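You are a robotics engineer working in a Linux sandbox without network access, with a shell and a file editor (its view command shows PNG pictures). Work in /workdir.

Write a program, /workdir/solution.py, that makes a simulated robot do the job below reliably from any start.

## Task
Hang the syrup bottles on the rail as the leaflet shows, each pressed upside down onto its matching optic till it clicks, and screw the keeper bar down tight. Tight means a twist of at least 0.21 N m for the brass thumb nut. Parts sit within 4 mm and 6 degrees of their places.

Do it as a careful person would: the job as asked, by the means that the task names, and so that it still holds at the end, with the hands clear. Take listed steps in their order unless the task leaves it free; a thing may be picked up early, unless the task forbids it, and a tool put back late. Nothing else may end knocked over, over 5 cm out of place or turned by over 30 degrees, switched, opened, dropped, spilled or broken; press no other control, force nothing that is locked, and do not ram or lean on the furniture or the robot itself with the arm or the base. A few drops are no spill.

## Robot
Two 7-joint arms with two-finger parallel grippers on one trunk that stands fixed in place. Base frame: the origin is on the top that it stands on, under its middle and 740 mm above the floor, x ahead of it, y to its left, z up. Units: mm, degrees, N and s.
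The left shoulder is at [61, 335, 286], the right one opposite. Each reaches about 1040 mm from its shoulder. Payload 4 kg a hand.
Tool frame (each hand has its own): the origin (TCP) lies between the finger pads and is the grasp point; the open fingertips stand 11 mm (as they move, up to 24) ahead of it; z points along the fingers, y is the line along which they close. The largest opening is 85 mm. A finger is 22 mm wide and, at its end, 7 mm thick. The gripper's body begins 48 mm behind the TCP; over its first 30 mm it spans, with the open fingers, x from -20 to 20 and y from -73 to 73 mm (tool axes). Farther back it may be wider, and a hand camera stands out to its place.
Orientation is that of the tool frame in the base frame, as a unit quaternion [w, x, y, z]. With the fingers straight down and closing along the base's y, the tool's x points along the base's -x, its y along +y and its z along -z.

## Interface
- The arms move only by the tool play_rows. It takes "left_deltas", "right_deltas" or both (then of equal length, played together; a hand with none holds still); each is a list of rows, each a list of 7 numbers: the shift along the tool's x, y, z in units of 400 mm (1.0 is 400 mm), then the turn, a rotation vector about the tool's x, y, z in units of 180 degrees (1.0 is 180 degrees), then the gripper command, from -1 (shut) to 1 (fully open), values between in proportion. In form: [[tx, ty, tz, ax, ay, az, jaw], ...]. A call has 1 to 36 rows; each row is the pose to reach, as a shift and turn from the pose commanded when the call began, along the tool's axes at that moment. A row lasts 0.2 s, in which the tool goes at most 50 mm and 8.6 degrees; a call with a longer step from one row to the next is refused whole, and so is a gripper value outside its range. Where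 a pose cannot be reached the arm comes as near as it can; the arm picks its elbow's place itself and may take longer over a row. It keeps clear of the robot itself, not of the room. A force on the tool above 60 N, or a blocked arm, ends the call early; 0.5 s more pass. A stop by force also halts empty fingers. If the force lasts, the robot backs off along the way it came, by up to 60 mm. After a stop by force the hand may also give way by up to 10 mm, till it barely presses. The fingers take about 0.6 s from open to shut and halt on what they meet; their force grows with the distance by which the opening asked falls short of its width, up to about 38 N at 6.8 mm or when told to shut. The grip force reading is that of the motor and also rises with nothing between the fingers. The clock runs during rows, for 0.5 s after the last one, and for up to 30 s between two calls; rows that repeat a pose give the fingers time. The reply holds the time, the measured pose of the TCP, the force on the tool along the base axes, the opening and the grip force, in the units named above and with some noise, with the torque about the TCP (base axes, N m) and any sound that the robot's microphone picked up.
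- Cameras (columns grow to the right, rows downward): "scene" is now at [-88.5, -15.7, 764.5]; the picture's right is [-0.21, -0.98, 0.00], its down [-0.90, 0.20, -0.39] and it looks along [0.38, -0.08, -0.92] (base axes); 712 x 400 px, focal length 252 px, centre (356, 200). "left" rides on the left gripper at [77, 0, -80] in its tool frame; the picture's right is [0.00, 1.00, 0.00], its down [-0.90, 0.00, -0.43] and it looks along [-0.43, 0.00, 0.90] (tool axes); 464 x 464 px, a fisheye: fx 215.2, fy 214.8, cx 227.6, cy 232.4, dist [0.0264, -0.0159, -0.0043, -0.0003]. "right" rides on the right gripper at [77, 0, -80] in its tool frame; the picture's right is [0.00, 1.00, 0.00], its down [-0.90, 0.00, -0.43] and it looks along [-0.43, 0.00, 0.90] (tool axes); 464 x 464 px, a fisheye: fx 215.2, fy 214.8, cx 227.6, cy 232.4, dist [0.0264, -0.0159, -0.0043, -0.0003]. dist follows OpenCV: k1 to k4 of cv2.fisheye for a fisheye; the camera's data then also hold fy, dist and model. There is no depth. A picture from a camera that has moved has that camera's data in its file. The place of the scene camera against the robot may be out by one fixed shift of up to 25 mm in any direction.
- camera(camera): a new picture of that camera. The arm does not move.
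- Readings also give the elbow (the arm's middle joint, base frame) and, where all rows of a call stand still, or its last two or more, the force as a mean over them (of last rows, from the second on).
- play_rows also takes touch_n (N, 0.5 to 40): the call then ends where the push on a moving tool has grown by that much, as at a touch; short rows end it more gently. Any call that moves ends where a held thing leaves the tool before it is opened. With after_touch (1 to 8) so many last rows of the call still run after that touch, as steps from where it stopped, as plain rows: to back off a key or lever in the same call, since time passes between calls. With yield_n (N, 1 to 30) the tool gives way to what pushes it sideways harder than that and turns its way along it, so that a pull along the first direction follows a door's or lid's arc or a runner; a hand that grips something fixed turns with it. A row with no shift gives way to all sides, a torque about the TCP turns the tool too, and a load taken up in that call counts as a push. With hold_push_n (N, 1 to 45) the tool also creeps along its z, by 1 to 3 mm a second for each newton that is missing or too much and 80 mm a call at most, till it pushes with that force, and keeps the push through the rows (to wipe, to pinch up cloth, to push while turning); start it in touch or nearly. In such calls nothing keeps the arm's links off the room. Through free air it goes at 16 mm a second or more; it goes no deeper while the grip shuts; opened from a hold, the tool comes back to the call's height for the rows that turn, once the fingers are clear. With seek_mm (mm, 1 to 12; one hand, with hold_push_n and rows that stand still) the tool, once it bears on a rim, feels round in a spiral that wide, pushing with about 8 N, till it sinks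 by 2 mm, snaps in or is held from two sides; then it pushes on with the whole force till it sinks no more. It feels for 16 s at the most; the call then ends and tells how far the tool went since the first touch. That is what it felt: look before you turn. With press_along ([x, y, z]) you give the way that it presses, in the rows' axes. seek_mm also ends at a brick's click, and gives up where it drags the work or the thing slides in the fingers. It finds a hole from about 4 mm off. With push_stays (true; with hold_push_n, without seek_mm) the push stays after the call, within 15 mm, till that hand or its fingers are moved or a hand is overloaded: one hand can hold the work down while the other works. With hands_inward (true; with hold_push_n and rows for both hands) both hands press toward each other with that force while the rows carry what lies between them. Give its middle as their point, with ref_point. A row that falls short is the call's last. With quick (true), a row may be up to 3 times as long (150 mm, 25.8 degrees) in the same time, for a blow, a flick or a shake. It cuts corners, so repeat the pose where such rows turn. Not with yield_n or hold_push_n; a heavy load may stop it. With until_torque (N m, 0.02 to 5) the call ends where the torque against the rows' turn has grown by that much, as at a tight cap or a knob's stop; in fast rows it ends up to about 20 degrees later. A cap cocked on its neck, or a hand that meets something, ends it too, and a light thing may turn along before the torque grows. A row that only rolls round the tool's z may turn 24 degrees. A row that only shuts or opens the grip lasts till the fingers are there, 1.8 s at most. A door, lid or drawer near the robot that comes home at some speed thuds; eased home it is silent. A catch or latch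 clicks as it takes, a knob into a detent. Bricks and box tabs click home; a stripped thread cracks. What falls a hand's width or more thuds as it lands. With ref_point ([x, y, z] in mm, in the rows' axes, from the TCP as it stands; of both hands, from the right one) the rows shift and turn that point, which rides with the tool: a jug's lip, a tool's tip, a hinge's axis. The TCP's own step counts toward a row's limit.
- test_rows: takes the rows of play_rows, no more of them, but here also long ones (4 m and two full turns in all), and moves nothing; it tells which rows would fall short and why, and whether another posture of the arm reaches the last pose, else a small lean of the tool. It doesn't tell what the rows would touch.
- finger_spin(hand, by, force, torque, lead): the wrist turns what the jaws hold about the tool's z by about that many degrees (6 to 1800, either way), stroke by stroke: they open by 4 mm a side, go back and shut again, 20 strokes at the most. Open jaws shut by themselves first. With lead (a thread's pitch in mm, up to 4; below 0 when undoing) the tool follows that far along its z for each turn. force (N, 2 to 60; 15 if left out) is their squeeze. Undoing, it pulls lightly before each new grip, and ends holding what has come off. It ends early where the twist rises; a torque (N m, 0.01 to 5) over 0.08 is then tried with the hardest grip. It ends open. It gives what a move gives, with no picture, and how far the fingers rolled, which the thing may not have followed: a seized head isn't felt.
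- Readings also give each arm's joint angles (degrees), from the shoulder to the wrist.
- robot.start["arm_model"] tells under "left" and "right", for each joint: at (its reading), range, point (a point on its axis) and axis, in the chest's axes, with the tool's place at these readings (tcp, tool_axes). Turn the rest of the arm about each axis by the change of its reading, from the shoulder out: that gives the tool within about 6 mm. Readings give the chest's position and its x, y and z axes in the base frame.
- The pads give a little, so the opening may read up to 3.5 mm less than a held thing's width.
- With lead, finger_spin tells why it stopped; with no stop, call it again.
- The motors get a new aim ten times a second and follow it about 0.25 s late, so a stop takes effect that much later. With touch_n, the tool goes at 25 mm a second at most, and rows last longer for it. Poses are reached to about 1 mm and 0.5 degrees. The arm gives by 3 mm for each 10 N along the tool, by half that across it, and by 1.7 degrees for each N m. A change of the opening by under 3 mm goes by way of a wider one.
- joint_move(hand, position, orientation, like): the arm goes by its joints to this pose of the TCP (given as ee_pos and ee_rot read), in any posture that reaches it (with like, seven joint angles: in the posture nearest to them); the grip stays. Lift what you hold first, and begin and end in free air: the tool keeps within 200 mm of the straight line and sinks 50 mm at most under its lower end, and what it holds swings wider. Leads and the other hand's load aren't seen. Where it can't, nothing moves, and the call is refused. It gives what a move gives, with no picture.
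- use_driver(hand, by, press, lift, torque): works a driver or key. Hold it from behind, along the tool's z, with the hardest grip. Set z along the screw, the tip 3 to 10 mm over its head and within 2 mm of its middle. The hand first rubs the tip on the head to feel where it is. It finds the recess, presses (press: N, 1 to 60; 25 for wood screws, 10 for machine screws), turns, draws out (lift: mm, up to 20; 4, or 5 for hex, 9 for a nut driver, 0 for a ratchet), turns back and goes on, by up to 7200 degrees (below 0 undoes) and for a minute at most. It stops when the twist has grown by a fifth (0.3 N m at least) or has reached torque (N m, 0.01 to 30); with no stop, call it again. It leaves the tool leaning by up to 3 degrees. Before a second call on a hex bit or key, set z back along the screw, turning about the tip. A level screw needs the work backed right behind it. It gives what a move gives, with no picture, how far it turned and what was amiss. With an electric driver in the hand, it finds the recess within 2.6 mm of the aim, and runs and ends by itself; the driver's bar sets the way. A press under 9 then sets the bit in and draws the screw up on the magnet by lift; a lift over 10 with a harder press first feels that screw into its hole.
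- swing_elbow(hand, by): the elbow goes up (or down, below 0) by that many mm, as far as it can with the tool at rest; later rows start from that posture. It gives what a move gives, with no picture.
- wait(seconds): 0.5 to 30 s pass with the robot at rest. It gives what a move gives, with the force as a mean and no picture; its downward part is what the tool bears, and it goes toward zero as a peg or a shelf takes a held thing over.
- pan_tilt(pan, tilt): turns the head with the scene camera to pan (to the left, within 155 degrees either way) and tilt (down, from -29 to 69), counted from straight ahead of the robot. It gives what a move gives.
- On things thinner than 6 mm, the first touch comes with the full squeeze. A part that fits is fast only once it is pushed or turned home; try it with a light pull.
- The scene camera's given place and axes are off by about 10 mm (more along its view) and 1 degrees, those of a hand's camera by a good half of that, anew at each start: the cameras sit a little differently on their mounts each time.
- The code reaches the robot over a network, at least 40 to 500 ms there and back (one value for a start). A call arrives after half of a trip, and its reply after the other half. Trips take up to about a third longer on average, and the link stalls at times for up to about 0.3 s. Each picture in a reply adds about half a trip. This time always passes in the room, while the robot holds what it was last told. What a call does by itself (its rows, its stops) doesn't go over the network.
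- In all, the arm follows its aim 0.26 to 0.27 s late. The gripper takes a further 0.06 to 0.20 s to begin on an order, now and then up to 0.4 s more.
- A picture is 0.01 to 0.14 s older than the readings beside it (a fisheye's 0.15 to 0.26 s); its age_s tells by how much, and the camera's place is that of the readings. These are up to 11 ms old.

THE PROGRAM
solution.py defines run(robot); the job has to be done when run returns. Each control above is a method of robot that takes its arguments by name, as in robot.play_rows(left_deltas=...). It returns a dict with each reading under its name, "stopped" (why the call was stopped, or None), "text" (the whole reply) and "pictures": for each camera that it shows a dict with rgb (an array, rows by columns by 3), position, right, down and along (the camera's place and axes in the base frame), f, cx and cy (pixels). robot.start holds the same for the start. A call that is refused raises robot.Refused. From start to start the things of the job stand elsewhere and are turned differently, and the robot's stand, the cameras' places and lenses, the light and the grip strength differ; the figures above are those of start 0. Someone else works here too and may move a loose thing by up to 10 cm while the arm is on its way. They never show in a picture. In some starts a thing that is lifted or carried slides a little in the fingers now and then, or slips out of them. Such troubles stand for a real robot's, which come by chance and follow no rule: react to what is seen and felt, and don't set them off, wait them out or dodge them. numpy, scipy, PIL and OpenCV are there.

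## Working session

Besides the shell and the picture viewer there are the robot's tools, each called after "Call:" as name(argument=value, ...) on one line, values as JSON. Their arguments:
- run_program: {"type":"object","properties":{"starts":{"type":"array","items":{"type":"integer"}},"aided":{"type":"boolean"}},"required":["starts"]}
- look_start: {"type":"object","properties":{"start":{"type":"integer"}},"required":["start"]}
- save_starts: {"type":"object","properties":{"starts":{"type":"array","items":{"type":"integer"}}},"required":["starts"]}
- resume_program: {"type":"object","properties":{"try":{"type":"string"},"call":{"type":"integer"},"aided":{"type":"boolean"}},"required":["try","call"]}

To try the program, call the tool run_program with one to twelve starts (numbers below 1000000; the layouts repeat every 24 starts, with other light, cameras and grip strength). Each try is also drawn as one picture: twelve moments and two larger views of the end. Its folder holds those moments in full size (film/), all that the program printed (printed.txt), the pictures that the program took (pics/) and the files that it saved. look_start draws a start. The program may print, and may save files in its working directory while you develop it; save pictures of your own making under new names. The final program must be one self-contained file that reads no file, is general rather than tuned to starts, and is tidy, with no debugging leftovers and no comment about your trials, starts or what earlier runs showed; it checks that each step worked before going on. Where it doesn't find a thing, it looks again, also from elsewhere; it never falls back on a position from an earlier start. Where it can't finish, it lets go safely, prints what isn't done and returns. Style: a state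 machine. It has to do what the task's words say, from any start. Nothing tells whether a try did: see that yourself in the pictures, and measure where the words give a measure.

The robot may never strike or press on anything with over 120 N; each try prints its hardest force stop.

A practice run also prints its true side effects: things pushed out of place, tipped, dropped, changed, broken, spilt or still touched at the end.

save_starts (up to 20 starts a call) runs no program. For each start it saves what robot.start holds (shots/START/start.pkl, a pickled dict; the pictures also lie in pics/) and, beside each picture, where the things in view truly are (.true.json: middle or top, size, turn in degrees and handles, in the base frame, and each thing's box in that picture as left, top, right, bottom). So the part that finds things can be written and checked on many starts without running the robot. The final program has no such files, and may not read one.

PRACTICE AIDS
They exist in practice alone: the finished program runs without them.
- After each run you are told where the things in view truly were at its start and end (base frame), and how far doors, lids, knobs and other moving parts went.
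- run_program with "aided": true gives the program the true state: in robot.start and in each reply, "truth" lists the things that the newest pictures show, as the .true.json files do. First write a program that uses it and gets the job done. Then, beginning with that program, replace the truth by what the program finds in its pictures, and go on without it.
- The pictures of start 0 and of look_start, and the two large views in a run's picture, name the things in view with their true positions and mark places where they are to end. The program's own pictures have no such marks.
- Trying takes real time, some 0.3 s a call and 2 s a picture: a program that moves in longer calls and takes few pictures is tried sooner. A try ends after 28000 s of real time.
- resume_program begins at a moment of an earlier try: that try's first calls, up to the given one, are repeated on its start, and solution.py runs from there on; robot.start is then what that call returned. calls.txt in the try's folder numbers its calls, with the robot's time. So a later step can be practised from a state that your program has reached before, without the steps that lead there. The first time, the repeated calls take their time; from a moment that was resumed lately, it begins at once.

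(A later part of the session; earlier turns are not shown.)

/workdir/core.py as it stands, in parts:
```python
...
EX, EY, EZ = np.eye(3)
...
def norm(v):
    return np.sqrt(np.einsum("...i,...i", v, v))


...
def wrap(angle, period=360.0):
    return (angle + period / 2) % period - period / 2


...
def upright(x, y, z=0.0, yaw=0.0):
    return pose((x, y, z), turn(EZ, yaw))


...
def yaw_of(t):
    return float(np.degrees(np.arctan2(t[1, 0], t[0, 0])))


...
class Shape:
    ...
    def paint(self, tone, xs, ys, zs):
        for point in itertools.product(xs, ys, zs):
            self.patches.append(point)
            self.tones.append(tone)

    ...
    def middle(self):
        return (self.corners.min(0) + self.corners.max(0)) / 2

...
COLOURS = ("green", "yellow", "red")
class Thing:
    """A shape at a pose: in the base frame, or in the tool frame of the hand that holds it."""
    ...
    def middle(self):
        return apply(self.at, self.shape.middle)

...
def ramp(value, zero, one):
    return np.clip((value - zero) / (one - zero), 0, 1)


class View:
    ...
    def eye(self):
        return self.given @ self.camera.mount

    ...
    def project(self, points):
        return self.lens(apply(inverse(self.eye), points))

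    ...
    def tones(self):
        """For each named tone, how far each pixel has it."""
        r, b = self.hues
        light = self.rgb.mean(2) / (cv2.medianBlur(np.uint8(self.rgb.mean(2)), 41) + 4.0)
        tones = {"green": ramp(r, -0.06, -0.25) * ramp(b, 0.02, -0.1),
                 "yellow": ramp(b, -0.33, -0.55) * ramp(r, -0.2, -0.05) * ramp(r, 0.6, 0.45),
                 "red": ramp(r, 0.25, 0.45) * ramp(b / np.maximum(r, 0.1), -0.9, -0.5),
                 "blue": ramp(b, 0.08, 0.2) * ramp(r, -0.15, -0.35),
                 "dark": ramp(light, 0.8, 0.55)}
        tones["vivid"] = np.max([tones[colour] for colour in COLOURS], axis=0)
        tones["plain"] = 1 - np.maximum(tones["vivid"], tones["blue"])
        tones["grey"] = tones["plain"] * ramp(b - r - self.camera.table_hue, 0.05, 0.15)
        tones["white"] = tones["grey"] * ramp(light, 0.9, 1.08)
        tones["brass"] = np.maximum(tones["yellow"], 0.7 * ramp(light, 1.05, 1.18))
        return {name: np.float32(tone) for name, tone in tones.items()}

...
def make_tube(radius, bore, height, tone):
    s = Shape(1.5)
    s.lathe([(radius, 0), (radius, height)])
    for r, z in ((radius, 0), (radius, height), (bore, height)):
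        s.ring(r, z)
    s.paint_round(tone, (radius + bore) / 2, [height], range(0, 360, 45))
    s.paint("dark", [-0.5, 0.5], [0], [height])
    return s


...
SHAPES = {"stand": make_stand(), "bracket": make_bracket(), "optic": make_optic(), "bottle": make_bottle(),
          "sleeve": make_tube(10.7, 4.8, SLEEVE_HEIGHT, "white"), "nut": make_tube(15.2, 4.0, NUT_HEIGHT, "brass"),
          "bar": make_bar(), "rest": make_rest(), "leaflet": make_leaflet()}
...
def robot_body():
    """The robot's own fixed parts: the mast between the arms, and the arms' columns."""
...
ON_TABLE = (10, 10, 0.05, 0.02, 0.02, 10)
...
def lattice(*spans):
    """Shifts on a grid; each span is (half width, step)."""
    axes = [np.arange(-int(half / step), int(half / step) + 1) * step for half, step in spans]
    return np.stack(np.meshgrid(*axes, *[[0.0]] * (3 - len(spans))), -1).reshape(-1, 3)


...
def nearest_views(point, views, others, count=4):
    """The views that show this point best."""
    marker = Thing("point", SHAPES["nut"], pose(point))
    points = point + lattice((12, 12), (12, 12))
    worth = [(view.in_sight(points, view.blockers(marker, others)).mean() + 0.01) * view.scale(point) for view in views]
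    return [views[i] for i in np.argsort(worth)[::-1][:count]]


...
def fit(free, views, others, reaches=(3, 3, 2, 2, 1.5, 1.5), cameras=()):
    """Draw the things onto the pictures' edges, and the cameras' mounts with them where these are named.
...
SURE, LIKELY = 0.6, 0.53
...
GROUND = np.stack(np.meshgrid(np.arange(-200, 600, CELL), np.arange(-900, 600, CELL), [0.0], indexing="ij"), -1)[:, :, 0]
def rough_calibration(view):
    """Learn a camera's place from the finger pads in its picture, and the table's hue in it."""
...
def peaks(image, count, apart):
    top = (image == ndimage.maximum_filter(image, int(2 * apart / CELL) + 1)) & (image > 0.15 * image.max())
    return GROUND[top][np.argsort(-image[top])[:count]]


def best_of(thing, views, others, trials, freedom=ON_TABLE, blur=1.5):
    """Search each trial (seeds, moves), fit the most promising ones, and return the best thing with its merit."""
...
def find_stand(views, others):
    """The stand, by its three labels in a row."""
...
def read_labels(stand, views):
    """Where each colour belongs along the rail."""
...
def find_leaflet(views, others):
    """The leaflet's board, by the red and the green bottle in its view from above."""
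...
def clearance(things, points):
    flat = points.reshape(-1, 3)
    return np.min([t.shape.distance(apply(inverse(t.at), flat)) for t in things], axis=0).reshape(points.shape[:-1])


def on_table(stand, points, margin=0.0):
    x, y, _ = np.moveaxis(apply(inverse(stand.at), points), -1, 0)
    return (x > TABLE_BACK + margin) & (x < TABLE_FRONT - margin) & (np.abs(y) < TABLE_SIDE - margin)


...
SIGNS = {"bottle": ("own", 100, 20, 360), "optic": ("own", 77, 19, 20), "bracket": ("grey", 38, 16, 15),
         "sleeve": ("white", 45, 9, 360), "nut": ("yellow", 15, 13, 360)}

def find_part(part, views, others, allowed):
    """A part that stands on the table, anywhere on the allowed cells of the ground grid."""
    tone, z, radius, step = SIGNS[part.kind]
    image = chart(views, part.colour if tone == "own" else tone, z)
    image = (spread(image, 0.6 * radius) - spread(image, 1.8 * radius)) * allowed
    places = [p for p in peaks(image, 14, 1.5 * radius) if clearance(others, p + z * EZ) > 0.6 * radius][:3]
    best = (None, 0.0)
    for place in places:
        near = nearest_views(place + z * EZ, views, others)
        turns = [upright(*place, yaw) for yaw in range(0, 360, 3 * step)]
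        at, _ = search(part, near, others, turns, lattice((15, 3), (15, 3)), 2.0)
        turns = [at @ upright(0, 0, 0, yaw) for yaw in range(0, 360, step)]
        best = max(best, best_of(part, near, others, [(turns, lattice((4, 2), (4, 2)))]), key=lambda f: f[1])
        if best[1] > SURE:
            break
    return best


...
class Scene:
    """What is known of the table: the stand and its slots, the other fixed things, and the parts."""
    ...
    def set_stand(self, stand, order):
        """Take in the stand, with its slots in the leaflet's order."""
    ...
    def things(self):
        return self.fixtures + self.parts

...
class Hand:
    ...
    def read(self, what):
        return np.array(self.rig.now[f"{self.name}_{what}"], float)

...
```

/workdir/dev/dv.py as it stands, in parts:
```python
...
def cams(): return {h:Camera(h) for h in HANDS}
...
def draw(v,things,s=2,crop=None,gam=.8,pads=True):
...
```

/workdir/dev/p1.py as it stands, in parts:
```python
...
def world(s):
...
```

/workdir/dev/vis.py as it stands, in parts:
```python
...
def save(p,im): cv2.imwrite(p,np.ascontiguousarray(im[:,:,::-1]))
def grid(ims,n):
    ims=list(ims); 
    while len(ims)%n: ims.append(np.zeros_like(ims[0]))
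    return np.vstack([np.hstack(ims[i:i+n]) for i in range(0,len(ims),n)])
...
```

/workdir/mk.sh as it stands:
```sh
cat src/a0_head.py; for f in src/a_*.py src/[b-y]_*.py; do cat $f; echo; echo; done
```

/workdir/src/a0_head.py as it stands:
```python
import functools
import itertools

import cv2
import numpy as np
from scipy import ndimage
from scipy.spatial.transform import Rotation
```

Call:
run_program(starts=[48,49,50,51,52,53,54,55,56,57,58,59], aided=true)

```text
start 48: the program ran to its end; ended at 69 s after 31 calls; force stops 0; side effects: none; picture: runs/010_start48/film.png
truly, at the start (base frame, mm): rail bracket middle [246.0, -11.0, 21.0], turned 49.0 degrees; red optic middle [60.0, -439.0, 52.0], turned -72.0 degrees; rail bracket middle [359.0, -473.0, 21.0], turned -17.0 degrees; yellow optic middle [238.0, -279.0, 52.0], turned -122.0 degrees; rail bracket middle [11.0, -229.0, 21.0], turned -31.0 degrees; green optic middle [297.0, -400.0, 52.0], turned -175.0 degrees; spacer sleeve middle [396.0, 17.0, 23.0], turned -89.0 degrees; spacer sleeve middle [298.0, 242.0, 23.0], turned -108.0 degrees; keeper bar middle [339.0, -95.0, 16.0], turned 92.0 degrees; red syrup bottle middle [197.0, 312.0, 75.0], turned -127.0 degrees; yellow syrup bottle middle [240.0, 95.0, 75.0], turned -71.0 degrees; green syrup bottle middle [216.0, 202.0, 75.0], turned -112.0 degrees; brass thumb nut middle [21.0, 151.0, 9.0], turned 150.0 degrees; brass thumb nut middle [234.0, -138.0, 9.0], turned 43.0 degrees
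truly, at the end (base frame, mm): rail bracket middle [246.0, -11.0, 21.0], turned 49.0 degrees; red optic middle [60.0, -439.0, 52.0], turned -72.0 degrees; rail bracket middle [359.0, -473.0, 21.0], turned -17.0 degrees; yellow optic middle [238.0, -279.0, 52.0], turned -122.0 degrees; rail bracket middle [11.0, -229.0, 21.0], turned -31.0 degrees; green optic middle [297.0, -400.0, 52.0], turned -175.0 degrees; spacer sleeve middle [396.0, 17.0, 23.0], turned -89.0 degrees; spacer sleeve middle [298.0, 242.0, 23.0], turned -108.0 degrees; keeper bar middle [339.0, -95.0, 16.0], turned 92.0 degrees; red syrup bottle middle [197.0, 312.0, 75.0], turned -127.0 degrees; yellow syrup bottle middle [240.0, 95.0, 75.0], turned -71.0 degrees; green syrup bottle middle [216.0, 202.0, 75.0], turned -112.0 degrees; brass thumb nut middle [21.0, 151.0, 9.0], turned 150.0 degrees; brass thumb nut middle [234.0, -138.0, 9.0], turned 43.0 degrees; leaflet middle [-129.0, -462.0, 133.0], turned 91.0 degrees
68.6

start 49: the program ran to its end; ended at 75 s after 31 calls; force stops 0; side effects: none; picture: runs/010_start49/film.png
truly, at the start (base frame, mm): rail bracket middle [167.0, -548.0, 21.0], turned -133.0 degrees; red optic middle [293.0, -640.0, 52.0], turned -89.0 degrees; rail bracket middle [279.0, -195.0, 21.0], turned -74.0 degrees; yellow optic middle [297.0, -426.0, 52.0], turned -92.0 degrees; rail bracket middle [345.0, -238.0, 21.0], turned -26.0 degrees; green optic middle [391.0, -507.0, 52.0], turned 29.0 degrees; spacer sleeve middle [368.0, 53.0, 23.0], turned -40.0 degrees; spacer sleeve middle [435.0, 107.0, 23.0], turned 157.0 degrees; keeper bar middle [423.0, -211.0, 16.0], turned 87.0 degrees; red syrup bottle middle [183.0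, 176.0, 75.0], turned -115.0 degrees; yellow syrup bottle middle [287.0, 39.0, 75.0], turned -115.0 degrees; green syrup bottle middle [141.0, 40.0, 75.0], turned -113.0 degrees; brass thumb nut middle [306.0, -42.0, 9.0], turned 35.0 degrees; brass thumb nut middle [60.0, -133.0, 9.0], turned 161.0 degrees
truly, at the end (base frame, mm): rail bracket middle [167.0, -548.0, 21.0], turned -133.0 degrees; red optic middle [293.0, -640.0, 52.0], turned -89.0 degrees; rail bracket middle [279.0, -195.0, 21.0], turned -74.0 degrees; yellow optic middle [297.0, -426.0, 52.0], turned -92.0 degrees; rail bracket middle [345.0, -238.0, 21.0], turned -26.0 degrees; green optic middle [391.0, -507.0, 52.0], turned 29.0 degrees; spacer sleeve middle [368.0, 53.0, 23.0], turned -40.0 degrees; spacer sleeve middle [435.0, 107.0, 23.0], turned 157.0 degrees; keeper bar middle [423.0, -211.0, 16.0], turned 87.0 degrees; red syrup bottle middle [183.0, 176.0, 75.0], turned -115.0 degrees; yellow syrup bottle middle [287.0, 39.0, 75.0], turned -115.0 degrees; green syrup bottle middle [141.0, 40.0, 75.0], turned -113.0 degrees; brass thumb nut middle [306.0, -42.0, 9.0], turned 35.0 degrees; brass thumb nut middle [60.0, -133.0, 9.0], turned 161.0 degrees; leaflet middle [-82.0, -605.0, 133.0], turned 97.0 degrees
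75.0

start 50: the program ran to its end; ended at 91 s after 32 calls; force stops 0; side effects: none; picture: runs/010_start50/film.png
truly, at the start (base frame, mm): rail bracket middle [254.0, -657.0, 21.0], turned 61.0 degrees; red optic middle [368.0, -622.0, 52.0], turned 97.0 degrees; rail bracket middle [263.0, -185.0, 21.0], turned -87.0 degrees; yellow optic middle [241.0, -467.0, 52.0], turned -49.0 degrees; rail bracket middle [332.0, -141.0, 21.0], turned -164.0 degrees; green optic middle [286.0, -566.0, 52.0], turned 98.0 degrees; spacer sleeve middle [270.0, -122.0, 23.0], turned -156.0 degrees; spacer sleeve middle [291.0, 107.0, 23.0], turned -127.0 degrees; keeper bar middle [397.0, -284.0, 16.0], turned 93.0 degrees; red syrup bottle middle [258.0, 168.0, 75.0], turned -88.0 degrees; yellow syrup bottle middle [333.0, -39.0, 75.0], turned -88.0 degrees; green syrup bottle middle [241.0, 4.0, 75.0], turned -121.0 degrees; brass thumb nut middle [286.0, -292.0, 9.0], turned -143.0 degrees; brass thumb nut middle [353.0, 51.0, 9.0], turned -170.0 degrees
truly, at the end (base frame, mm): rail bracket middle [254.0, -657.0, 21.0], turned 61.0 degrees; red optic middle [368.0, -622.0, 52.0], turned 97.0 degrees; rail bracket middle [263.0, -185.0, 21.0], turned -87.0 degrees; yellow optic middle [241.0, -467.0, 52.0], turned -49.0 degrees; rail bracket middle [332.0, -141.0, 21.0], turned -164.0 degrees; green optic middle [286.0, -566.0, 52.0], turned 98.0 degrees; spacer sleeve middle [270.0, -122.0, 23.0], turned -156.0 degrees; spacer sleeve middle [291.0, 107.0, 23.0], turned -127.0 degrees; keeper bar middle [397.0, -284.0, 16.0], turned 93.0 degrees; red syrup bottle middle [258.0, 168.0, 75.0], turned -88.0 degrees; yellow syrup bottle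 middle [333.0, -39.0, 75.0], turned -88.0 degrees; green syrup bottle middle [241.0, 4.0, 75.0], turned -121.0 degrees; brass thumb nut middle [286.0, -292.0, 9.0], turned -143.0 degrees; brass thumb nut middle [353.0, 51.0, 9.0], turned -170.0 degrees; leaflet middle [-28.0, -629.0, 133.0], turned 84.0 degrees
90.0

start 51: the program ran to its end; ended at 53 s after 30 calls; force stops 0; side effects: none; picture: runs/010_start51/film.png
truly, at the start (base frame, mm): rail bracket middle [306.0, -395.0, 21.0], turned 75.0 degrees; red optic middle [388.0, -532.0, 52.0], turned -45.0 degrees; rail bracket middle [112.0, -568.0, 21.0], turned -152.0 degrees; yellow optic middle [259.0, -472.0, 52.0], turned 66.0 degrees; rail bracket middle [128.0, -497.0, 21.0], turned -34.0 degrees; green optic middle [264.0, -307.0, 52.0], turned 140.0 degrees; spacer sleeve middle [303.0, -212.0, 23.0], turned -57.0 degrees; spacer sleeve middle [325.0, 157.0, 23.0], turned -157.0 degrees; keeper bar middle [374.0, -269.0, 16.0], turned 89.0 degrees; red syrup bottle middle [193.0, 199.0, 75.0], turned -125.0 degrees; yellow syrup bottle middle [317.0, -41.0, 75.0], turned -78.0 degrees; green syrup bottle middle [178.0, 77.0, 75.0], turned -91.0 degrees; brass thumb nut middle [408.0, 119.0, 9.0], turned -34.0 degrees; brass thumb nut middle [399.0, -57.0, 9.0], turned -70.0 degrees
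truly, at the end (base frame, mm): rail bracket middle [306.0, -395.0, 21.0], turned 75.0 degrees; red optic middle [388.0, -532.0, 52.0], turned -45.0 degrees; rail bracket middle [112.0, -568.0, 21.0], turned -152.0 degrees; yellow optic middle [259.0, -472.0, 52.0], turned 66.0 degrees; rail bracket middle [128.0, -497.0, 21.0], turned -34.0 degrees; green optic middle [264.0, -307.0, 52.0], turned 140.0 degrees; spacer sleeve middle [303.0, -212.0, 23.0], turned -57.0 degrees; spacer sleeve middle [325.0, 157.0, 23.0], turned -157.0 degrees; keeper bar middle [374.0, -269.0, 16.0], turned 89.0 degrees; red syrup bottle middle [193.0, 199.0, 75.0], turned -125.0 degrees; yellow syrup bottle middle [317.0, -41.0, 75.0], turned -78.0 degrees; green syrup bottle middle [178.0, 77.0, 75.0], turned -91.0 degrees; brass thumb nut middle [408.0, 119.0, 9.0], turned -34.0 degrees; brass thumb nut middle [399.0, -57.0, 9.0], turned -70.0 degrees; leaflet middle [-71.0, -635.0, 133.0], turned 97.0 degrees
52.3

start 52: the program ran to its end; ended at 78 s after 32 calls; force stops 0; side effects: none; picture: runs/010_start52/film.png
truly, at the start (base frame, mm): rail bracket middle [348.0, -428.0, 21.0], turned -131.0 degrees; red optic middle [278.0, -355.0, 52.0], turned 9.0 degrees; rail bracket middle [367.0, -353.0, 21.0], turned -109.0 degrees; yellow optic middle [151.0, -597.0, 52.0], turned -100.0 degrees; rail bracket middle [240.0, -28.0, 21.0], turned -130.0 degrees; green optic middle [167.0, -370.0, 52.0], turned 72.0 degrees; spacer sleeve middle [266.0, 57.0, 23.0], turned -52.0 degrees; spacer sleeve middle [46.0, 233.0, 23.0], turned 46.0 degrees; keeper bar middle [390.0, -85.0, 11.0], turned 90.0 degrees; red syrup bottle middle [279.0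, 297.0, 75.0], turned -112.0 degrees; yellow syrup bottle middle [334.0, 190.0, 75.0], turned -78.0 degrees; green syrup bottle middle [25.0, 157.0, 75.0], turned -111.0 degrees; brass thumb nut middle [294.0, -120.0, 9.0], turned 21.0 degrees; brass thumb nut middle [260.0, 207.0, 9.0], turned -100.0 degrees
truly, at the end (base frame, mm): rail bracket middle [348.0, -428.0, 21.0], turned -131.0 degrees; red optic middle [278.0, -355.0, 52.0], turned 9.0 degrees; rail bracket middle [367.0, -353.0, 21.0], turned -109.0 degrees; yellow optic middle [151.0, -597.0, 52.0], turned -100.0 degrees; rail bracket middle [240.0, -28.0, 21.0], turned -130.0 degrees; green optic middle [167.0, -370.0, 52.0], turned 72.0 degrees; spacer sleeve middle [266.0, 57.0, 23.0], turned -52.0 degrees; spacer sleeve middle [46.0, 233.0, 23.0], turned 46.0 degrees; keeper bar middle [390.0, -85.0, 11.0], turned 90.0 degrees; red syrup bottle middle [279.0, 297.0, 75.0], turned -112.0 degrees; yellow syrup bottle middle [334.0, 190.0, 75.0], turned -78.0 degrees; green syrup bottle middle [25.0, 157.0, 75.0], turned -111.0 degrees; brass thumb nut middle [294.0, -120.0, 9.0], turned 21.0 degrees; brass thumb nut middle [260.0, 207.0, 9.0], turned -100.0 degrees; leaflet middle [-98.0, -405.0, 133.0], turned 90.0 degrees
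77.3

start 53: the program ran to its end; ended at 75 s after 33 calls; force stops 0; side effects: none; picture: runs/010_start53/film.png
truly, at the start (base frame, mm): rail bracket middle [275.0, -408.0, 21.0], turned -102.0 degrees; red optic middle [338.0, -693.0, 52.0], turned -98.0 degrees; rail bracket middle [415.0, -499.0, 21.0], turned -52.0 degrees; yellow optic middle [183.0, -585.0, 52.0], turned -44.0 degrees; rail bracket middle [213.0, -474.0, 21.0], turned 98.0 degrees; green optic middle [320.0, -519.0, 52.0], turned 175.0 degrees; spacer sleeve middle [275.0, -195.0, 23.0], turned 148.0 degrees; spacer sleeve middle [196.0, -33.0, 23.0], turned -41.0 degrees; keeper bar middle [400.0, -240.0, 16.0], turned 90.0 degrees; red syrup bottle middle [337.0, 140.0, 75.0], turned -60.0 degrees; yellow syrup bottle middle [289.0, -52.0, 75.0], turned -60.0 degrees; green syrup bottle middle [127.0, 62.0, 75.0], turned -96.0 degrees; brass thumb nut middle [449.0, -231.0, 9.0], turned 114.0 degrees; brass thumb nut middle [338.0, -262.0, 9.0], turned 17.0 degrees
truly, at the end (base frame, mm): rail bracket middle [275.0, -408.0, 21.0], turned -102.0 degrees; red optic middle [338.0, -693.0, 52.0], turned -98.0 degrees; rail bracket middle [415.0, -499.0, 21.0], turned -52.0 degrees; yellow optic middle [183.0, -585.0, 52.0], turned -44.0 degrees; rail bracket middle [213.0, -474.0, 21.0], turned 98.0 degrees; green optic middle [320.0, -519.0, 52.0], turned 175.0 degrees; spacer sleeve middle [275.0, -195.0, 23.0], turned 148.0 degrees; spacer sleeve middle [196.0, -33.0, 23.0], turned -41.0 degrees; keeper bar middle [400.0, -240.0, 16.0], turned 90.0 degrees; red syrup bottle middle [337.0, 140.0, 75.0], turned -60.0 degrees; yellow syrup bottle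 middle [289.0, -52.0, 75.0], turned -60.0 degrees; green syrup bottle middle [127.0, 62.0, 75.0], turned -96.0 degrees; brass thumb nut middle [449.0, -231.0, 9.0], turned 114.0 degrees; brass thumb nut middle [338.0, -262.0, 9.0], turned 17.0 degrees; leaflet middle [-44.0, -607.0, 133.0], turned 95.0 degrees
74.8

start 54: the program ran to its end; ended at 51 s after 29 calls; force stops 0; side effects: none; picture: runs/010_start54/film.png
truly, at the start (base frame, mm): rail bracket middle [292.0, -302.0, 21.0], turned 173.0 degrees; red optic middle [229.0, -672.0, 52.0], turned 178.0 degrees; rail bracket middle [379.0, -472.0, 21.0], turned -52.0 degrees; yellow optic middle [253.0, -580.0, 52.0], turned -94.0 degrees; rail bracket middle [233.0, 45.0, 21.0], turned 151.0 degrees; green optic middle [300.0, -456.0, 52.0], turned 34.0 degrees; spacer sleeve middle [259.0, -134.0, 23.0], turned -39.0 degrees; spacer sleeve middle [330.0, -380.0, 23.0], turned -95.0 degrees; keeper bar middle [417.0, -247.0, 16.0], turned 88.0 degrees; red syrup bottle middle [321.0, 130.0, 75.0], turned -74.0 degrees; yellow syrup bottle middle [382.0, -16.0, 75.0], turned -68.0 degrees; green syrup bottle middle [165.0, 43.0, 75.0], turned -86.0 degrees; brass thumb nut middle [248.0, 125.0, 9.0], turned 74.0 degrees; brass thumb nut middle [313.0, -184.0, 9.0], turned 113.0 degrees
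truly, at the end (base frame, mm): rail bracket middle [292.0, -302.0, 21.0], turned 173.0 degrees; red optic middle [229.0, -672.0, 52.0], turned 178.0 degrees; rail bracket middle [379.0, -472.0, 21.0], turned -52.0 degrees; yellow optic middle [253.0, -580.0, 52.0], turned -94.0 degrees; rail bracket middle [233.0, 45.0, 21.0], turned 151.0 degrees; green optic middle [300.0, -456.0, 52.0], turned 34.0 degrees; spacer sleeve middle [259.0, -134.0, 23.0], turned -39.0 degrees; spacer sleeve middle [330.0, -380.0, 23.0], turned -95.0 degrees; keeper bar middle [417.0, -247.0, 16.0], turned 88.0 degrees; red syrup bottle middle [321.0, 130.0, 75.0], turned -74.0 degrees; yellow syrup bottle middle [382.0, -16.0, 75.0], turned -68.0 degrees; green syrup bottle middle [165.0, 43.0, 75.0], turned -86.0 degrees; brass thumb nut middle [248.0, 125.0, 9.0], turned 74.0 degrees; brass thumb nut middle [313.0, -184.0, 9.0], turned 113.0 degrees; leaflet middle [46.0, -636.0, 133.0], turned 78.0 degrees
51.1

start 55: the program ran to its end; ended at 72 s after 33 calls; force stops 0; side effects: none; picture: runs/010_start55/film.png
truly, at the start (base frame, mm): rail bracket middle [415.0, -603.0, 21.0], turned 176.0 degrees; red optic middle [130.0, -635.0, 52.0], turned -134.0 degrees; rail bracket middle [324.0, -534.0, 21.0], turned -156.0 degrees; yellow optic middle [173.0, -543.0, 52.0], turned -153.0 degrees; rail bracket middle [324.0, -271.0, 21.0], turned -3.0 degrees; green optic middle [263.0, -417.0, 52.0], turned -106.0 degrees; spacer sleeve middle [346.0, -405.0, 23.0], turned -104.0 degrees; spacer sleeve middle [325.0, -350.0, 23.0], turned 149.0 degrees; keeper bar middle [400.0, -240.0, 16.0], turned 90.0 degrees; red syrup bottle middle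 [284.0, 183.0, 75.0], turned -95.0 degrees; yellow syrup bottle middle [302.0, -104.0, 75.0], turned -128.0 degrees; green syrup bottle middle [145.0, -10.0, 75.0], turned -90.0 degrees; brass thumb nut middle [358.0, -2.0, 9.0], turned -77.0 degrees; brass thumb nut middle [396.0, 125.0, 9.0], turned 172.0 degrees
truly, at the end (base frame, mm): rail bracket middle [415.0, -603.0, 21.0], turned 176.0 degrees; red optic middle [130.0, -635.0, 52.0], turned -134.0 degrees; rail bracket middle [324.0, -534.0, 21.0], turned -156.0 degrees; yellow optic middle [173.0, -543.0, 52.0], turned -153.0 degrees; rail bracket middle [324.0, -271.0, 21.0], turned -3.0 degrees; green optic middle [263.0, -417.0, 52.0], turned -106.0 degrees; spacer sleeve middle [346.0, -405.0, 23.0], turned -104.0 degrees; spacer sleeve middle [325.0, -350.0, 23.0], turned 149.0 degrees; keeper bar middle [400.0, -240.0, 16.0], turned 90.0 degrees; red syrup bottle middle [284.0, 183.0, 75.0], turned -95.0 degrees; yellow syrup bottle middle [302.0, -104.0, 75.0], turned -128.0 degrees; green syrup bottle middle [145.0, -10.0, 75.0], turned -90.0 degrees; brass thumb nut middle [358.0, -2.0, 9.0], turned -77.0 degrees; brass thumb nut middle [396.0, 125.0, 9.0], turned 172.0 degrees; leaflet middle [-66.0, -646.0, 133.0], turned 95.0 degrees
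71.8

start 56: the program ran to its end; ended at 81 s after 34 calls; force stops 0; side effects: none; picture: runs/010_start56/film.png
truly, at the start (base frame, mm): rail bracket middle [348.0, -641.0, 21.0], turned 30.0 degrees; red optic middle [413.0, -474.0, 52.0], turned 89.0 degrees; rail bracket middle [280.0, -315.0, 21.0], turned -160.0 degrees; yellow optic middle [213.0, -571.0, 52.0], turned -169.0 degrees; rail bracket middle [307.0, -217.0, 21.0], turned 100.0 degrees; green optic middle [324.0, -483.0, 52.0], turned 55.0 degrees; spacer sleeve middle [284.0, 77.0, 23.0], turned -171.0 degrees; spacer sleeve middle [325.0, -388.0, 23.0], turned 37.0 degrees; keeper bar middle [424.0, -239.0, 16.0], turned 92.0 degrees; red syrup bottle middle [262.0, 180.0, 75.0], turned -57.0 degrees; yellow syrup bottle middle [414.0, -1.0, 75.0], turned -90.0 degrees; green syrup bottle middle [156.0, 5.0, 75.0], turned -113.0 degrees; brass thumb nut middle [323.0, -66.0, 9.0], turned 39.0 degrees; brass thumb nut middle [307.0, -130.0, 9.0], turned -90.0 degrees
truly, at the end (base frame, mm): rail bracket middle [348.0, -641.0, 21.0], turned 30.0 degrees; red optic middle [413.0, -474.0, 52.0], turned 89.0 degrees; rail bracket middle [280.0, -315.0, 21.0], turned -160.0 degrees; yellow optic middle [213.0, -571.0, 52.0], turned -169.0 degrees; rail bracket middle [307.0, -217.0, 21.0], turned 100.0 degrees; green optic middle [324.0, -483.0, 52.0], turned 55.0 degrees; spacer sleeve middle [284.0, 77.0, 23.0], turned -171.0 degrees; spacer sleeve middle [325.0, -388.0, 23.0], turned 37.0 degrees; keeper bar middle [424.0, -239.0, 16.0], turned 92.0 degrees; red syrup bottle middle [262.0, 180.0, 75.0], turned -57.0 degrees; yellow syrup bottle middle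 [414.0, -1.0, 75.0], turned -90.0 degrees; green syrup bottle middle [156.0, 5.0, 75.0], turned -113.0 degrees; brass thumb nut middle [323.0, -66.0, 9.0], turned 39.0 degrees; brass thumb nut middle [307.0, -130.0, 9.0], turned -90.0 degrees; leaflet middle [-7.0, -632.0, 133.0], turned 108.0 degrees
80.1

start 57: the program ran to its end; ended at 60 s after 29 calls; force stops 0; side effects: none; picture: runs/010_start57/film.png
truly, at the start (base frame, mm): rail bracket middle [220.0, -499.0, 21.0], turned 19.0 degrees; red optic middle [357.0, -569.0, 52.0], turned -170.0 degrees; rail bracket middle [435.0, -508.0, 21.0], turned 137.0 degrees; yellow optic middle [221.0, -587.0, 52.0], turned -178.0 degrees; rail bracket middle [306.0, -183.0, 21.0], turned 43.0 degrees; green optic middle [403.0, -690.0, 52.0], turned 50.0 degrees; spacer sleeve middle [96.0, -49.0, 23.0], turned -178.0 degrees; spacer sleeve middle [266.0, 104.0, 23.0], turned -59.0 degrees; keeper bar middle [364.0, -338.0, 12.0], turned 87.0 degrees; red syrup bottle middle [374.0, 139.0, 75.0], turned -117.0 degrees; yellow syrup bottle middle [372.0, 0.0, 75.0], turned -56.0 degrees; green syrup bottle middle [311.0, -91.0, 75.0], turned -61.0 degrees; brass thumb nut middle [276.0, -324.0, 9.0], turned 165.0 degrees; brass thumb nut middle [273.0, 24.0, 9.0], turned 113.0 degrees
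truly, at the end (base frame, mm): rail bracket middle [220.0, -499.0, 21.0], turned 19.0 degrees; red optic middle [357.0, -569.0, 52.0], turned -170.0 degrees; rail bracket middle [435.0, -508.0, 21.0], turned 137.0 degrees; yellow optic middle [221.0, -587.0, 52.0], turned -178.0 degrees; rail bracket middle [306.0, -183.0, 21.0], turned 43.0 degrees; green optic middle [403.0, -690.0, 52.0], turned 50.0 degrees; spacer sleeve middle [96.0, -49.0, 23.0], turned -178.0 degrees; spacer sleeve middle [266.0, 104.0, 23.0], turned -59.0 degrees; keeper bar middle [364.0, -338.0, 12.0], turned 87.0 degrees; red syrup bottle middle [374.0, 139.0, 75.0], turned -117.0 degrees; yellow syrup bottle middle [372.0, 0.0, 75.0], turned -56.0 degrees; green syrup bottle middle [311.0, -91.0, 75.0], turned -61.0 degrees; brass thumb nut middle [276.0, -324.0, 9.0], turned 165.0 degrees; brass thumb nut middle [273.0, 24.0, 9.0], turned 113.0 degrees; leaflet middle [19.0, -638.0, 133.0], turned 109.0 degrees
59.3

start 58: the program ran to its end; ended at 61 s after 28 calls; force stops 0; side effects: none; picture: runs/010_start58/film.png
truly, at the start (base frame, mm): rail bracket middle [303.0, -581.0, 21.0], turned -47.0 degrees; red optic middle [108.0, -530.0, 52.0], turned 24.0 degrees; rail bracket middle [334.0, -185.0, 21.0], turned -59.0 degrees; yellow optic middle [334.0, -503.0, 52.0], turned 83.0 degrees; rail bracket middle [420.0, -535.0, 21.0], turned 126.0 degrees; green optic middle [314.0, -278.0, 52.0], turned 72.0 degrees; spacer sleeve middle [292.0, -112.0, 23.0], turned 64.0 degrees; spacer sleeve middle [297.0, 21.0, 23.0], turned 49.0 degrees; keeper bar middle [419.0, -269.0, 16.0], turned 88.0 degrees; red syrup bottle middle [319.0, 152.0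, 75.0], turned -107.0 degrees; yellow syrup bottle middle [334.0, -47.0, 75.0], turned -70.0 degrees; green syrup bottle middle [127.0, 13.0, 75.0], turned -76.0 degrees; brass thumb nut middle [104.0, 105.0, 9.0], turned 21.0 degrees; brass thumb nut middle [221.0, 105.0, 9.0], turned 2.0 degrees
truly, at the end (base frame, mm): rail bracket middle [303.0, -581.0, 21.0], turned -47.0 degrees; red optic middle [108.0, -530.0, 52.0], turned 24.0 degrees; rail bracket middle [334.0, -185.0, 21.0], turned -59.0 degrees; yellow optic middle [334.0, -503.0, 52.0], turned 83.0 degrees; rail bracket middle [420.0, -535.0, 21.0], turned 126.0 degrees; green optic middle [314.0, -278.0, 52.0], turned 72.0 degrees; spacer sleeve middle [292.0, -112.0, 23.0], turned 64.0 degrees; spacer sleeve middle [297.0, 21.0, 23.0], turned 49.0 degrees; keeper bar middle [419.0, -269.0, 16.0], turned 88.0 degrees; red syrup bottle middle [319.0, 152.0, 75.0], turned -107.0 degrees; yellow syrup bottle middle [334.0, -47.0, 75.0], turned -70.0 degrees; green syrup bottle middle [127.0, 13.0, 75.0], turned -76.0 degrees; brass thumb nut middle [104.0, 105.0, 9.0], turned 21.0 degrees; brass thumb nut middle [221.0, 105.0, 9.0], turned 2.0 degrees; leaflet middle [-112.0, -620.0, 133.0], turned 91.0 degrees
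60.5

start 59: the program ran to its end; ended at 47 s after 29 calls; force stops 0; side effects: none; picture: runs/010_start59/film.png
truly, at the start (base frame, mm): rail bracket middle [413.0, -573.0, 21.0], turned -145.0 degrees; red optic middle [201.0, -549.0, 52.0], turned 32.0 degrees; rail bracket middle [298.0, -314.0, 21.0], turned -53.0 degrees; yellow optic middle [317.0, -454.0, 52.0], turned 3.0 degrees; rail bracket middle [297.0, -222.0, 21.0], turned 90.0 degrees; green optic middle [287.0, -576.0, 52.0], turned -77.0 degrees; spacer sleeve middle [146.0, 164.0, 23.0], turned -144.0 degrees; spacer sleeve middle [345.0, 5.0, 23.0], turned 21.0 degrees; keeper bar middle [399.0, -271.0, 16.0], turned 90.0 degrees; red syrup bottle middle [380.0, 140.0, 75.0], turned -98.0 degrees; yellow syrup bottle middle [285.0, -2.0, 75.0], turned -88.0 degrees; green syrup bottle middle [100.0, 60.0, 75.0], turned -108.0 degrees; brass thumb nut middle [415.0, -28.0, 9.0], turned 73.0 degrees; brass thumb nut middle [304.0, -141.0, 9.0], turned -115.0 degrees
truly, at the end (base frame, mm): rail bracket middle [413.0, -573.0, 21.0], turned -145.0 degrees; red optic middle [201.0, -549.0, 52.0], turned 32.0 degrees; rail bracket middle [298.0, -314.0, 21.0], turned -53.0 degrees; yellow optic middle [317.0, -454.0, 52.0], turned 3.0 degrees; rail bracket middle [297.0, -222.0, 21.0], turned 90.0 degrees; green optic middle [287.0, -576.0, 52.0], turned -77.0 degrees; spacer sleeve middle [146.0, 164.0, 23.0], turned -144.0 degrees; spacer sleeve middle [345.0, 5.0, 23.0], turned 21.0 degrees; keeper bar middle [399.0, -271.0, 16.0], turned 90.0 degrees; red syrup bottle middle [380.0, 140.0, 75.0], turned -98.0 degrees; yellow syrup bottle middle [285.0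, -2.0, 75.0], turned -88.0 degrees; green syrup bottle middle [100.0, 60.0, 75.0], turned -108.0 degrees; brass thumb nut middle [415.0, -28.0, 9.0], turned 73.0 degrees; brass thumb nut middle [304.0, -141.0, 9.0], turned -115.0 degrees; leaflet middle [-83.0, -617.0, 133.0], turned 94.0 degrees
47.0
```

```bash
ls /workdir/runs
```

```text
001_start1
004_start9
005_start22
006_start22
007_start22
008_start3
009_start24
009_start33
009_start39
009_start44
010_start48
010_start49
010_start50
010_start51
010_start52
010_start53
010_start54
010_start55
010_start56
010_start57
010_start58
010_start59
```

```bash
cd /workdir; export OMP_NUM_THREADS=1 OPENBLAS_NUM_THREADS=1
cat >> src/i_find.py <<'E'


def find_rest(bar, views, others):
    """The bar's rest, near the bar."""
    rest = Thing("rest", SHAPES["rest"], np.eye(4))
    near = nearest_views(bar.middle, views, others)
    trials = [([upright(*bar.middle[:2])], lattice((72, 3), (120, 4)))]
    return best_of(rest, near, others, trials)


def calibrate(views, things, others):
    """Fit both cameras' mounts together with the finger pads and these things on the table."""
    free, screens = {thing: ON_TABLE for thing in things}, [view.screens for view in views]
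    for hand, view in {view.hand: view for view in views}.items():
        free[Thing("pads", view.screens[0].shape, np.eye(4), hand=hand)] = (0.15, 0.1, 0.15, 0.05, 0.05, 0.05)
    for view in views:
        view.screens = view.screens[1:]
    fit(free, views, others, (4, 4, 3, 3, 2, 2, 1.5, 1.5), list({view.camera: None for view in views}))
    for view, own in zip(views, screens):
        view.screens = own
E
sh mk.sh > core.py
cat > dev/c7.py <<'E'
from dev.dv import *
from dev.p1 import world
import sys
def survey(a):
    ps=sorted(glob.glob(f'runs/{a}/pics/*t.png'))[:8]; s=int(a.split('start')[1])
    t0=time.time(); C=cams(); vs=[lv(p,C) for p in ps]
    for v in vs[:2]: rough_calibration(v)
    S=Scene(); st,m=find_stand(vs,S.things); calibrate(vs,[st],S.things); S.set_stand(st,read_labels(st,vs)); out=[f'{s} stand {st.at[:2,3].round(1)} {m:.2f}']
    L,m=find_leaflet(vs,S.things); out.append(f'leaf {(L.middle)[:2].round()} {m:.2f}' if L else 'no leaf')
    if L and m>.4: S.fixtures.append(L)
    allowed=on_table(st,GROUND); W=world(s%24); ms=[]
    for kind,col in [('bottle',c) for c in COLOURS]+[('optic',c) for c in COLOURS]+[('bar',None)]+[('bracket',None)]*3+[('nut',None)]*2+[('sleeve',None)]*2:
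        p=Thing(kind,SHAPES[kind],np.eye(4),col)
        p,m=(find_bar if kind=='bar' else find_part)(p,vs,S.things,allowed)
        if p is None: out.append(f'{kind[:3]} none'); continue
        if m<LIKELY: out.append(f'{kind[:3]} {m:.2f}')
        S.parts.append(p); ms.append(m)
        if kind=='bar':
            r,m=find_rest(p,vs,S.things); out.append(f'rest {(r.at-st.at)[:2,3].round()} {m:.2f}'); S.fixtures.append(r)
    def errs():
        E=[]
        for p in S.parts:
            w=min([w for w in W if w.kind==p.kind and (p.colour is None or w.colour==p.colour)],key=lambda w:norm(w.middle-p.middle))
            if p.kind=='bottle': p.at=upright(*p.at[:3,3],yaw_of(w.at))
            e=norm((w.middle-p.middle if p.kind=='bar' else w.at[:3,3]-p.at[:3,3])[:2]); a=wrap(yaw_of(p.at)-yaw_of(w.at))*(p.kind not in('nut','sleeve'))
            E.append(e)
            if e>4 or abs(a)>5: out.append(f'{p} {e:.0f}/{a:.0f}!!!')
        return f'{np.mean(E):.1f}/{np.max(E):.1f}'
    out.append(errs()); t1=time.time()
    calibrate(vs,[st]+[p for p in S.parts if p.kind!='bar'],S.things); out.append(errs()+f' {st.at[:2,3].round(1)} {yaw_of(st.at):.2f} min {min(ms):.2f}')
    print(' '.join(out),f'{t1-t0:.0f}+{time.time()-t1:.0f}s',flush=True)
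    pickle.dump([(t.kind,t.at,t.colour) for t in S.things[4:]],open(f'dev/scenes/{s%24}.pkl','wb'))
    return S,vs
if __name__=='__main__':
    for a in sys.argv[1:]: survey(a)
E
mkdir -p dev/scenes; (python -m dev.c7 010_start{48..54} > /tmp/o1 &  python -m dev.c7 010_start{55..59} 009_start39 009_start44 >/tmp/o2; wait); cat /tmp/o1 /tmp/o2
```

```text
48 stand [129. -90.] 0.77 leaf [-120. -462.] 0.71 rest [258.   0.] 0.30 sle 0.48 sleeve 215/-0!!! 16.1/214.7 sleeve 216/-0!!! 16.2/216.1 [129. -90.] -0.06 min 0.48 13+4s
49 stand [ 180. -240.] 0.65 leaf [ -74. -605.] 0.75 rest [235.  -1.] 0.65 sle 0.44 sle 0.23 sleeve 478/0!!! sleeve 278/0!!! 54.6/478.1 sleeve 478/0!!! sleeve 280/0!!! 54.8/477.8 [ 179. -240.] 0.09 min 0.23 15+4s
50 stand [ 180. -240.] 0.70 leaf [ -21. -630.] 0.81 rest [220.  -0.] 0.61 0.8/1.1 0.8/1.2 [ 179. -240.] 0.13 min 0.54 11+4s
51 stand [ 179. -241.] 0.68 leaf [ -63. -634.] 0.79 rest [220.  -0.] 0.74 1.2/1.9 1.1/1.9 [ 179. -241.] 0.16 min 0.59 13+5s
52 stand [130. -90.] 0.75 leaf [ -90. -405.] 0.68 rest [221.   0.] 0.77 0.7/1.3 0.8/1.5 [129. -90.] -0.11 min 0.55 10+4s
53 stand [ 179. -240.] 0.67 leaf [ -37. -607.] 0.79 rest [220.  -0.] 0.61 sle 0.47 sleeve 206/-0!!! 15.6/206.4 sleeve 205/-0!!! 15.5/205.0 [ 179. -241.] 0.06 min 0.47 12+5s
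54 stand [ 180. -240.] 0.61 leaf [  54. -637.] 0.70 rest [233.  -2.] 0.55 nut 0.46 sle 0.00 sleeve 563/0!!! 40.9/563.4 sleeve 563/0!!! 41.0/563.4 [ 180. -240.] -0.02 min 0.00 11+4s
55 stand [ 180. -240.] 0.61 leaf [ -58. -645.] 0.74 rest [221.  -1.] 0.51 nut 0.48 sle 0.44 sle 0.13 sleeve 108/-0!!! sleeve 408/-0!!! 37.8/408.1 sleeve 107/-0!!! sleeve 408/-0!!! 37.9/408.1 [ 180. -240.] -0.07 min 0.13 14+3s
56 stand [ 180. -240.] 0.75 leaf [   2. -630.] 0.82 rest [221.   0.] 0.77 1.0/2.1 0.8/1.6 [ 180. -240.] 0.14 min 0.57 14+5s
57 stand [ 180. -240.] 0.73 leaf [  27. -636.] 0.75 rest [221.  -0.] 0.79 0.9/1.7 0.9/1.6 [ 180. -240.] 0.02 min 0.59 13+5s
58 stand [ 180. -240.] 0.63 leaf [-103. -619.] 0.70 rest [234.  -1.] 0.70 0.8/1.7 0.7/2.1 [ 180. -240.] 0.09 min 0.59 13+4s
59 stand [ 179. -240.] 0.75 leaf [ -76. -617.] 0.76 rest [220.  -1.] 0.62 1.0/2.4 1.2/2.5 [ 179. -241.] -0.05 min 0.56 12+3s
39 stand [ 180. -240.] 0.73 leaf [ -93. -628.] 0.72 rest [231.  -1.] 0.69 0.8/1.6 0.8/1.6 [ 180. -240.] -0.07 min 0.57 13+4s
44 stand [ 179. -241.] 0.58 leaf [   7. -630.] 0.70 rest [220.  -1.] 0.62 1.4/2.8 1.3/2.2 [ 180. -240.] -0.05 min 0.54 13+4s
```

```bash
cd /workdir; export OMP_NUM_THREADS=1 OPENBLAS_NUM_THREADS=1
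cat > dev/c8.py <<'E'
from dev.dv import *
from dev.p1 import world
rows=[]
for s,kind in ((48,'sleeve'),(49,'sleeve'),(53,'sleeve'),(54,'sleeve'),(55,'sleeve'),(54,'nut'),(55,'nut')):
    ps=sorted(glob.glob(f'runs/010_start{s}/pics/*t.png'))[:8]; C=cams(); vs=[lv(p,C) for p in ps]
    for v in vs[:2]: rough_calibration(v)
    print(s,[round(c.table_hue,2) for c in C.values()],end=' ')
    for w in world(s%24):
        if w.kind!=kind: continue
        near=nearest_views(w.middle,vs,robot_body()); t,m=best_of(w,near,robot_body(),[([w.at],lattice((6,2),(6,2)))]); print(f'{m:.2f}',end=' ')
        for v in near[:2]:
            c=v.project(w.middle).astype(int); cut=lambda a:np.pad(a,((24,24),(24,24),(0,0)))[c[1]:c[1]+48,c[0]:c[0]+48]
            rows.append(V.up(np.uint8(cut(v.rgb)),3)); rows.append(V.up(np.uint8(255*cut(np.dstack([v.tones['white' if kind=='sleeve' else 'yellow'],v.tones['grey' if kind=='sleeve' else 'brass'],v.tones['dark']]))),3))
    print()
V.save('v/a.png',V.grid(rows,8))
E
python -m dev.c8
```

```text
48 [-0.13, -0.17] 0.76 0.73 
49 [-0.14, -0.17] 0.50 0.56 
53 [-0.22, -0.28] 0.70 0.78 
54 [-0.15, -0.21] 0.61 0.55 
55 [-0.12, -0.12] 0.58 0.55 
54 [-0.15, -0.21] 0.65 0.38 
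55 [-0.12, -0.12] 0.48 0.70 
```

View /workdir/v/a.png

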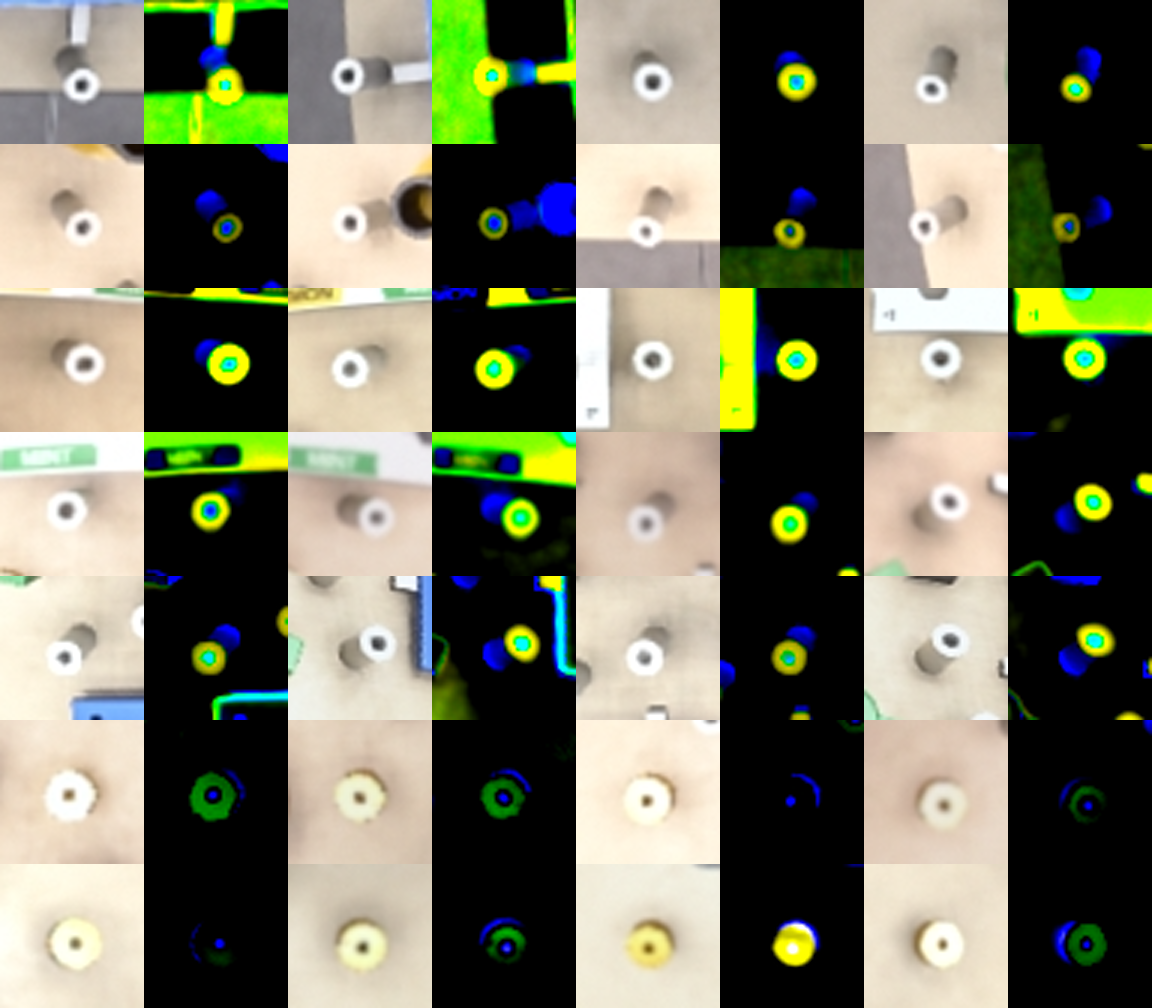

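```bash
cd /workdir; export OMP_NUM_THREADS=1 OPENBLAS_NUM_THREADS=1
python - <<'E'
p='src/c_view.py'; s=open(p).read()
s=s.replace('''        light = self.rgb.mean(2) / (cv2.medianBlur(np.uint8(self.rgb.mean(2)), 41) + 4.0)
''','''        level = cv2.GaussianBlur(self.rgb.mean(2) + 4, (0, 0), 0.6)
        light = level / (cv2.medianBlur(np.uint8(self.rgb.mean(2)), 61) + 4.0)
        rings = [cv2.circle(np.zeros((2 * n + 1,) * 2, np.uint8), (n, n), n, 1) for n in (3, 4, 5, 7, 9, 12)]
        rim = np.max([cv2.erode(level, ring) for ring in rings], axis=0)
''')
s=s.replace('''                 "dark": ramp(light, 0.8, 0.55)}''','''                 "dark": ramp(light, 0.8, 0.55),
                 "bore": ramp(level / rim, 0.93, 0.75) * ramp(light * rim / level, 0.6, 0.8)}''')
s=s.replace('''        tones["white"] = tones["grey"] * ramp(light, 0.9, 1.08)
        tones["brass"] = np.maximum(tones["yellow"], 0.7 * ramp(light, 1.05, 1.18))''','''        tones["white"] = np.maximum(tones["grey"] * ramp(light, 0.9, 1.08), tones["plain"] * ramp(light, 1.02, 1.1))
        tones["brass"] = np.maximum(tones["yellow"], ramp(light, 1.0, 1.08))''')
open(p,'w').write(s)
p='src/d_parts.py'; s=open(p).read()
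s=s.replace('''s.paint("dark", [-0.5, 0.5], [0], [height])''','''s.paint("bore", [-0.7, 0.7], [-0.7, 0.7], [height])''')
open(p,'w').write(s)
p='src/i_find.py'; s=open(p).read()
s=s.replace('''"sleeve": ("white", 45, 9, 360), "nut": ("yellow", 15, 13, 360)}''','''"sleeve": ("bore", 45, 7, 360), "nut": ("bore", 18, 7, 360)}''')
s=s.replace('''    places = [p for p in peaks(image, 14, 1.5 * radius) if clearance(others, p + z * EZ) > 0.6 * radius][:3]
''','''    places = [p for p in peaks(image, 40, max(20, 1.5 * radius)) if clearance(others, p + z * EZ) > 9][:4]
''')
open(p,'w').write(s)
E
sh mk.sh > core.py;  (python -m dev.c7 010_start{48..54} > /tmp/o1 &  python -m dev.c7 010_start{55..59} 009_start39 009_start44 >/tmp/o2; wait); cat /tmp/o1 /tmp/o2 | cut -d' ' -f1,8-
cat > dev/c9.py <<'E'
from dev.c7 import *
ims=[]
for s in (48,49,58,56):
    S,vs=survey(f'010_start{s}'); r=[t for t in S.fixtures if t.kind=='rest'][0]
    v=nearest_views(r.middle,vs,S.things)[0]; c=v.project(r.middle).astype(int)
    ims.append(cv2.resize(draw(v,S.things,3,(max(0,c[0]-100),max(0,c[1]-45),c[0]+100,c[1]+45)),(600,270)))
V.save('v/a.png',V.grid(ims,2))
E
python -m dev.c9 >/dev/null
```

```text
48 -462.] 0.71 rest [258.   0.] 0.42 0.8/2.3 0.8/2.2 [129. -90.] -0.06 min 0.61 14+5s
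49 [ -74. -605.] 0.75 rest [235.  -1.] 0.68 sle 0.23 sleeve 351/0!!! 25.8/350.9 sleeve 355/0!!! 26.1/355.3 [ 179. -240.] 0.09 min 0.23 15+5s
50 [ -21. -630.] 0.81 rest [220.  -0.] 0.61 0.8/1.1 0.8/1.2 [ 179. -240.] 0.13 min 0.59 14+4s
51 [ -63. -634.] 0.79 rest [243.  -0.] 0.49 sle none sle none 1.2/1.9 1.1/2.0 [ 180. -241.] 0.16 min 0.60 13+3s
52 -90. -405.] 0.68 rest [221.   0.] 0.78 0.7/1.3 0.8/1.5 [129. -90.] -0.11 min 0.55 11+3s
53 [ -37. -607.] 0.79 rest [220.  -0.] 0.61 sle 0.29 sleeve 79/-0!!! 6.5/79.1 sleeve 82/-0!!! 6.7/82.4 [ 179. -241.] 0.06 min 0.29 12+4s
54 [  54. -637.] 0.70 rest [233.  -2.] 0.58 nut none nut none sle none sle none 0.7/1.0 0.8/1.3 [ 180. -240.] -0.02 min 0.55 13+3s
55 [ -58. -645.] 0.74 rest [221.  -1.] 0.55 nut 0.35 sle 0.26 nut 403/0!!! sleeve 470/-0!!! 63.3/469.8 nut 404/0!!! sleeve 472/-0!!! 63.6/472.3 [ 180. -240.] -0.07 min 0.26 13+4s
56 [   2. -630.] 0.82 rest [237.   0.] 0.69 1.0/2.1 0.8/1.6 [ 180. -240.] 0.14 min 0.59 12+4s
57 [  27. -636.] 0.75 rest [221.  -0.] 0.79 0.9/1.7 0.9/1.6 [ 180. -240.] 0.02 min 0.60 12+4s
58 [-103. -619.] 0.70 rest [234.  -1.] 0.70 0.8/1.7 0.7/2.1 [ 180. -240.] 0.09 min 0.61 12+5s
59 [ -76. -617.] 0.76 rest [220.  -1.] 0.62 1.0/2.4 1.2/2.5 [ 179. -241.] -0.05 min 0.57 11+4s
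39 [ -93. -628.] 0.72 rest [232.  -1.] 0.69 0.8/1.6 0.8/1.6 [ 180. -240.] -0.07 min 0.58 13+4s
44 [   7. -630.] 0.70 rest [253.  -0.] 0.48 nut 0.29 nut 0.27 sle 0.12 nut 245/0!!! nut 305/0!!! 40.8/305.3 nut 246/0!!! nut 307/0!!! 40.8/306.6 [ 180. -240.] -0.05 min 0.12 12+3s
```

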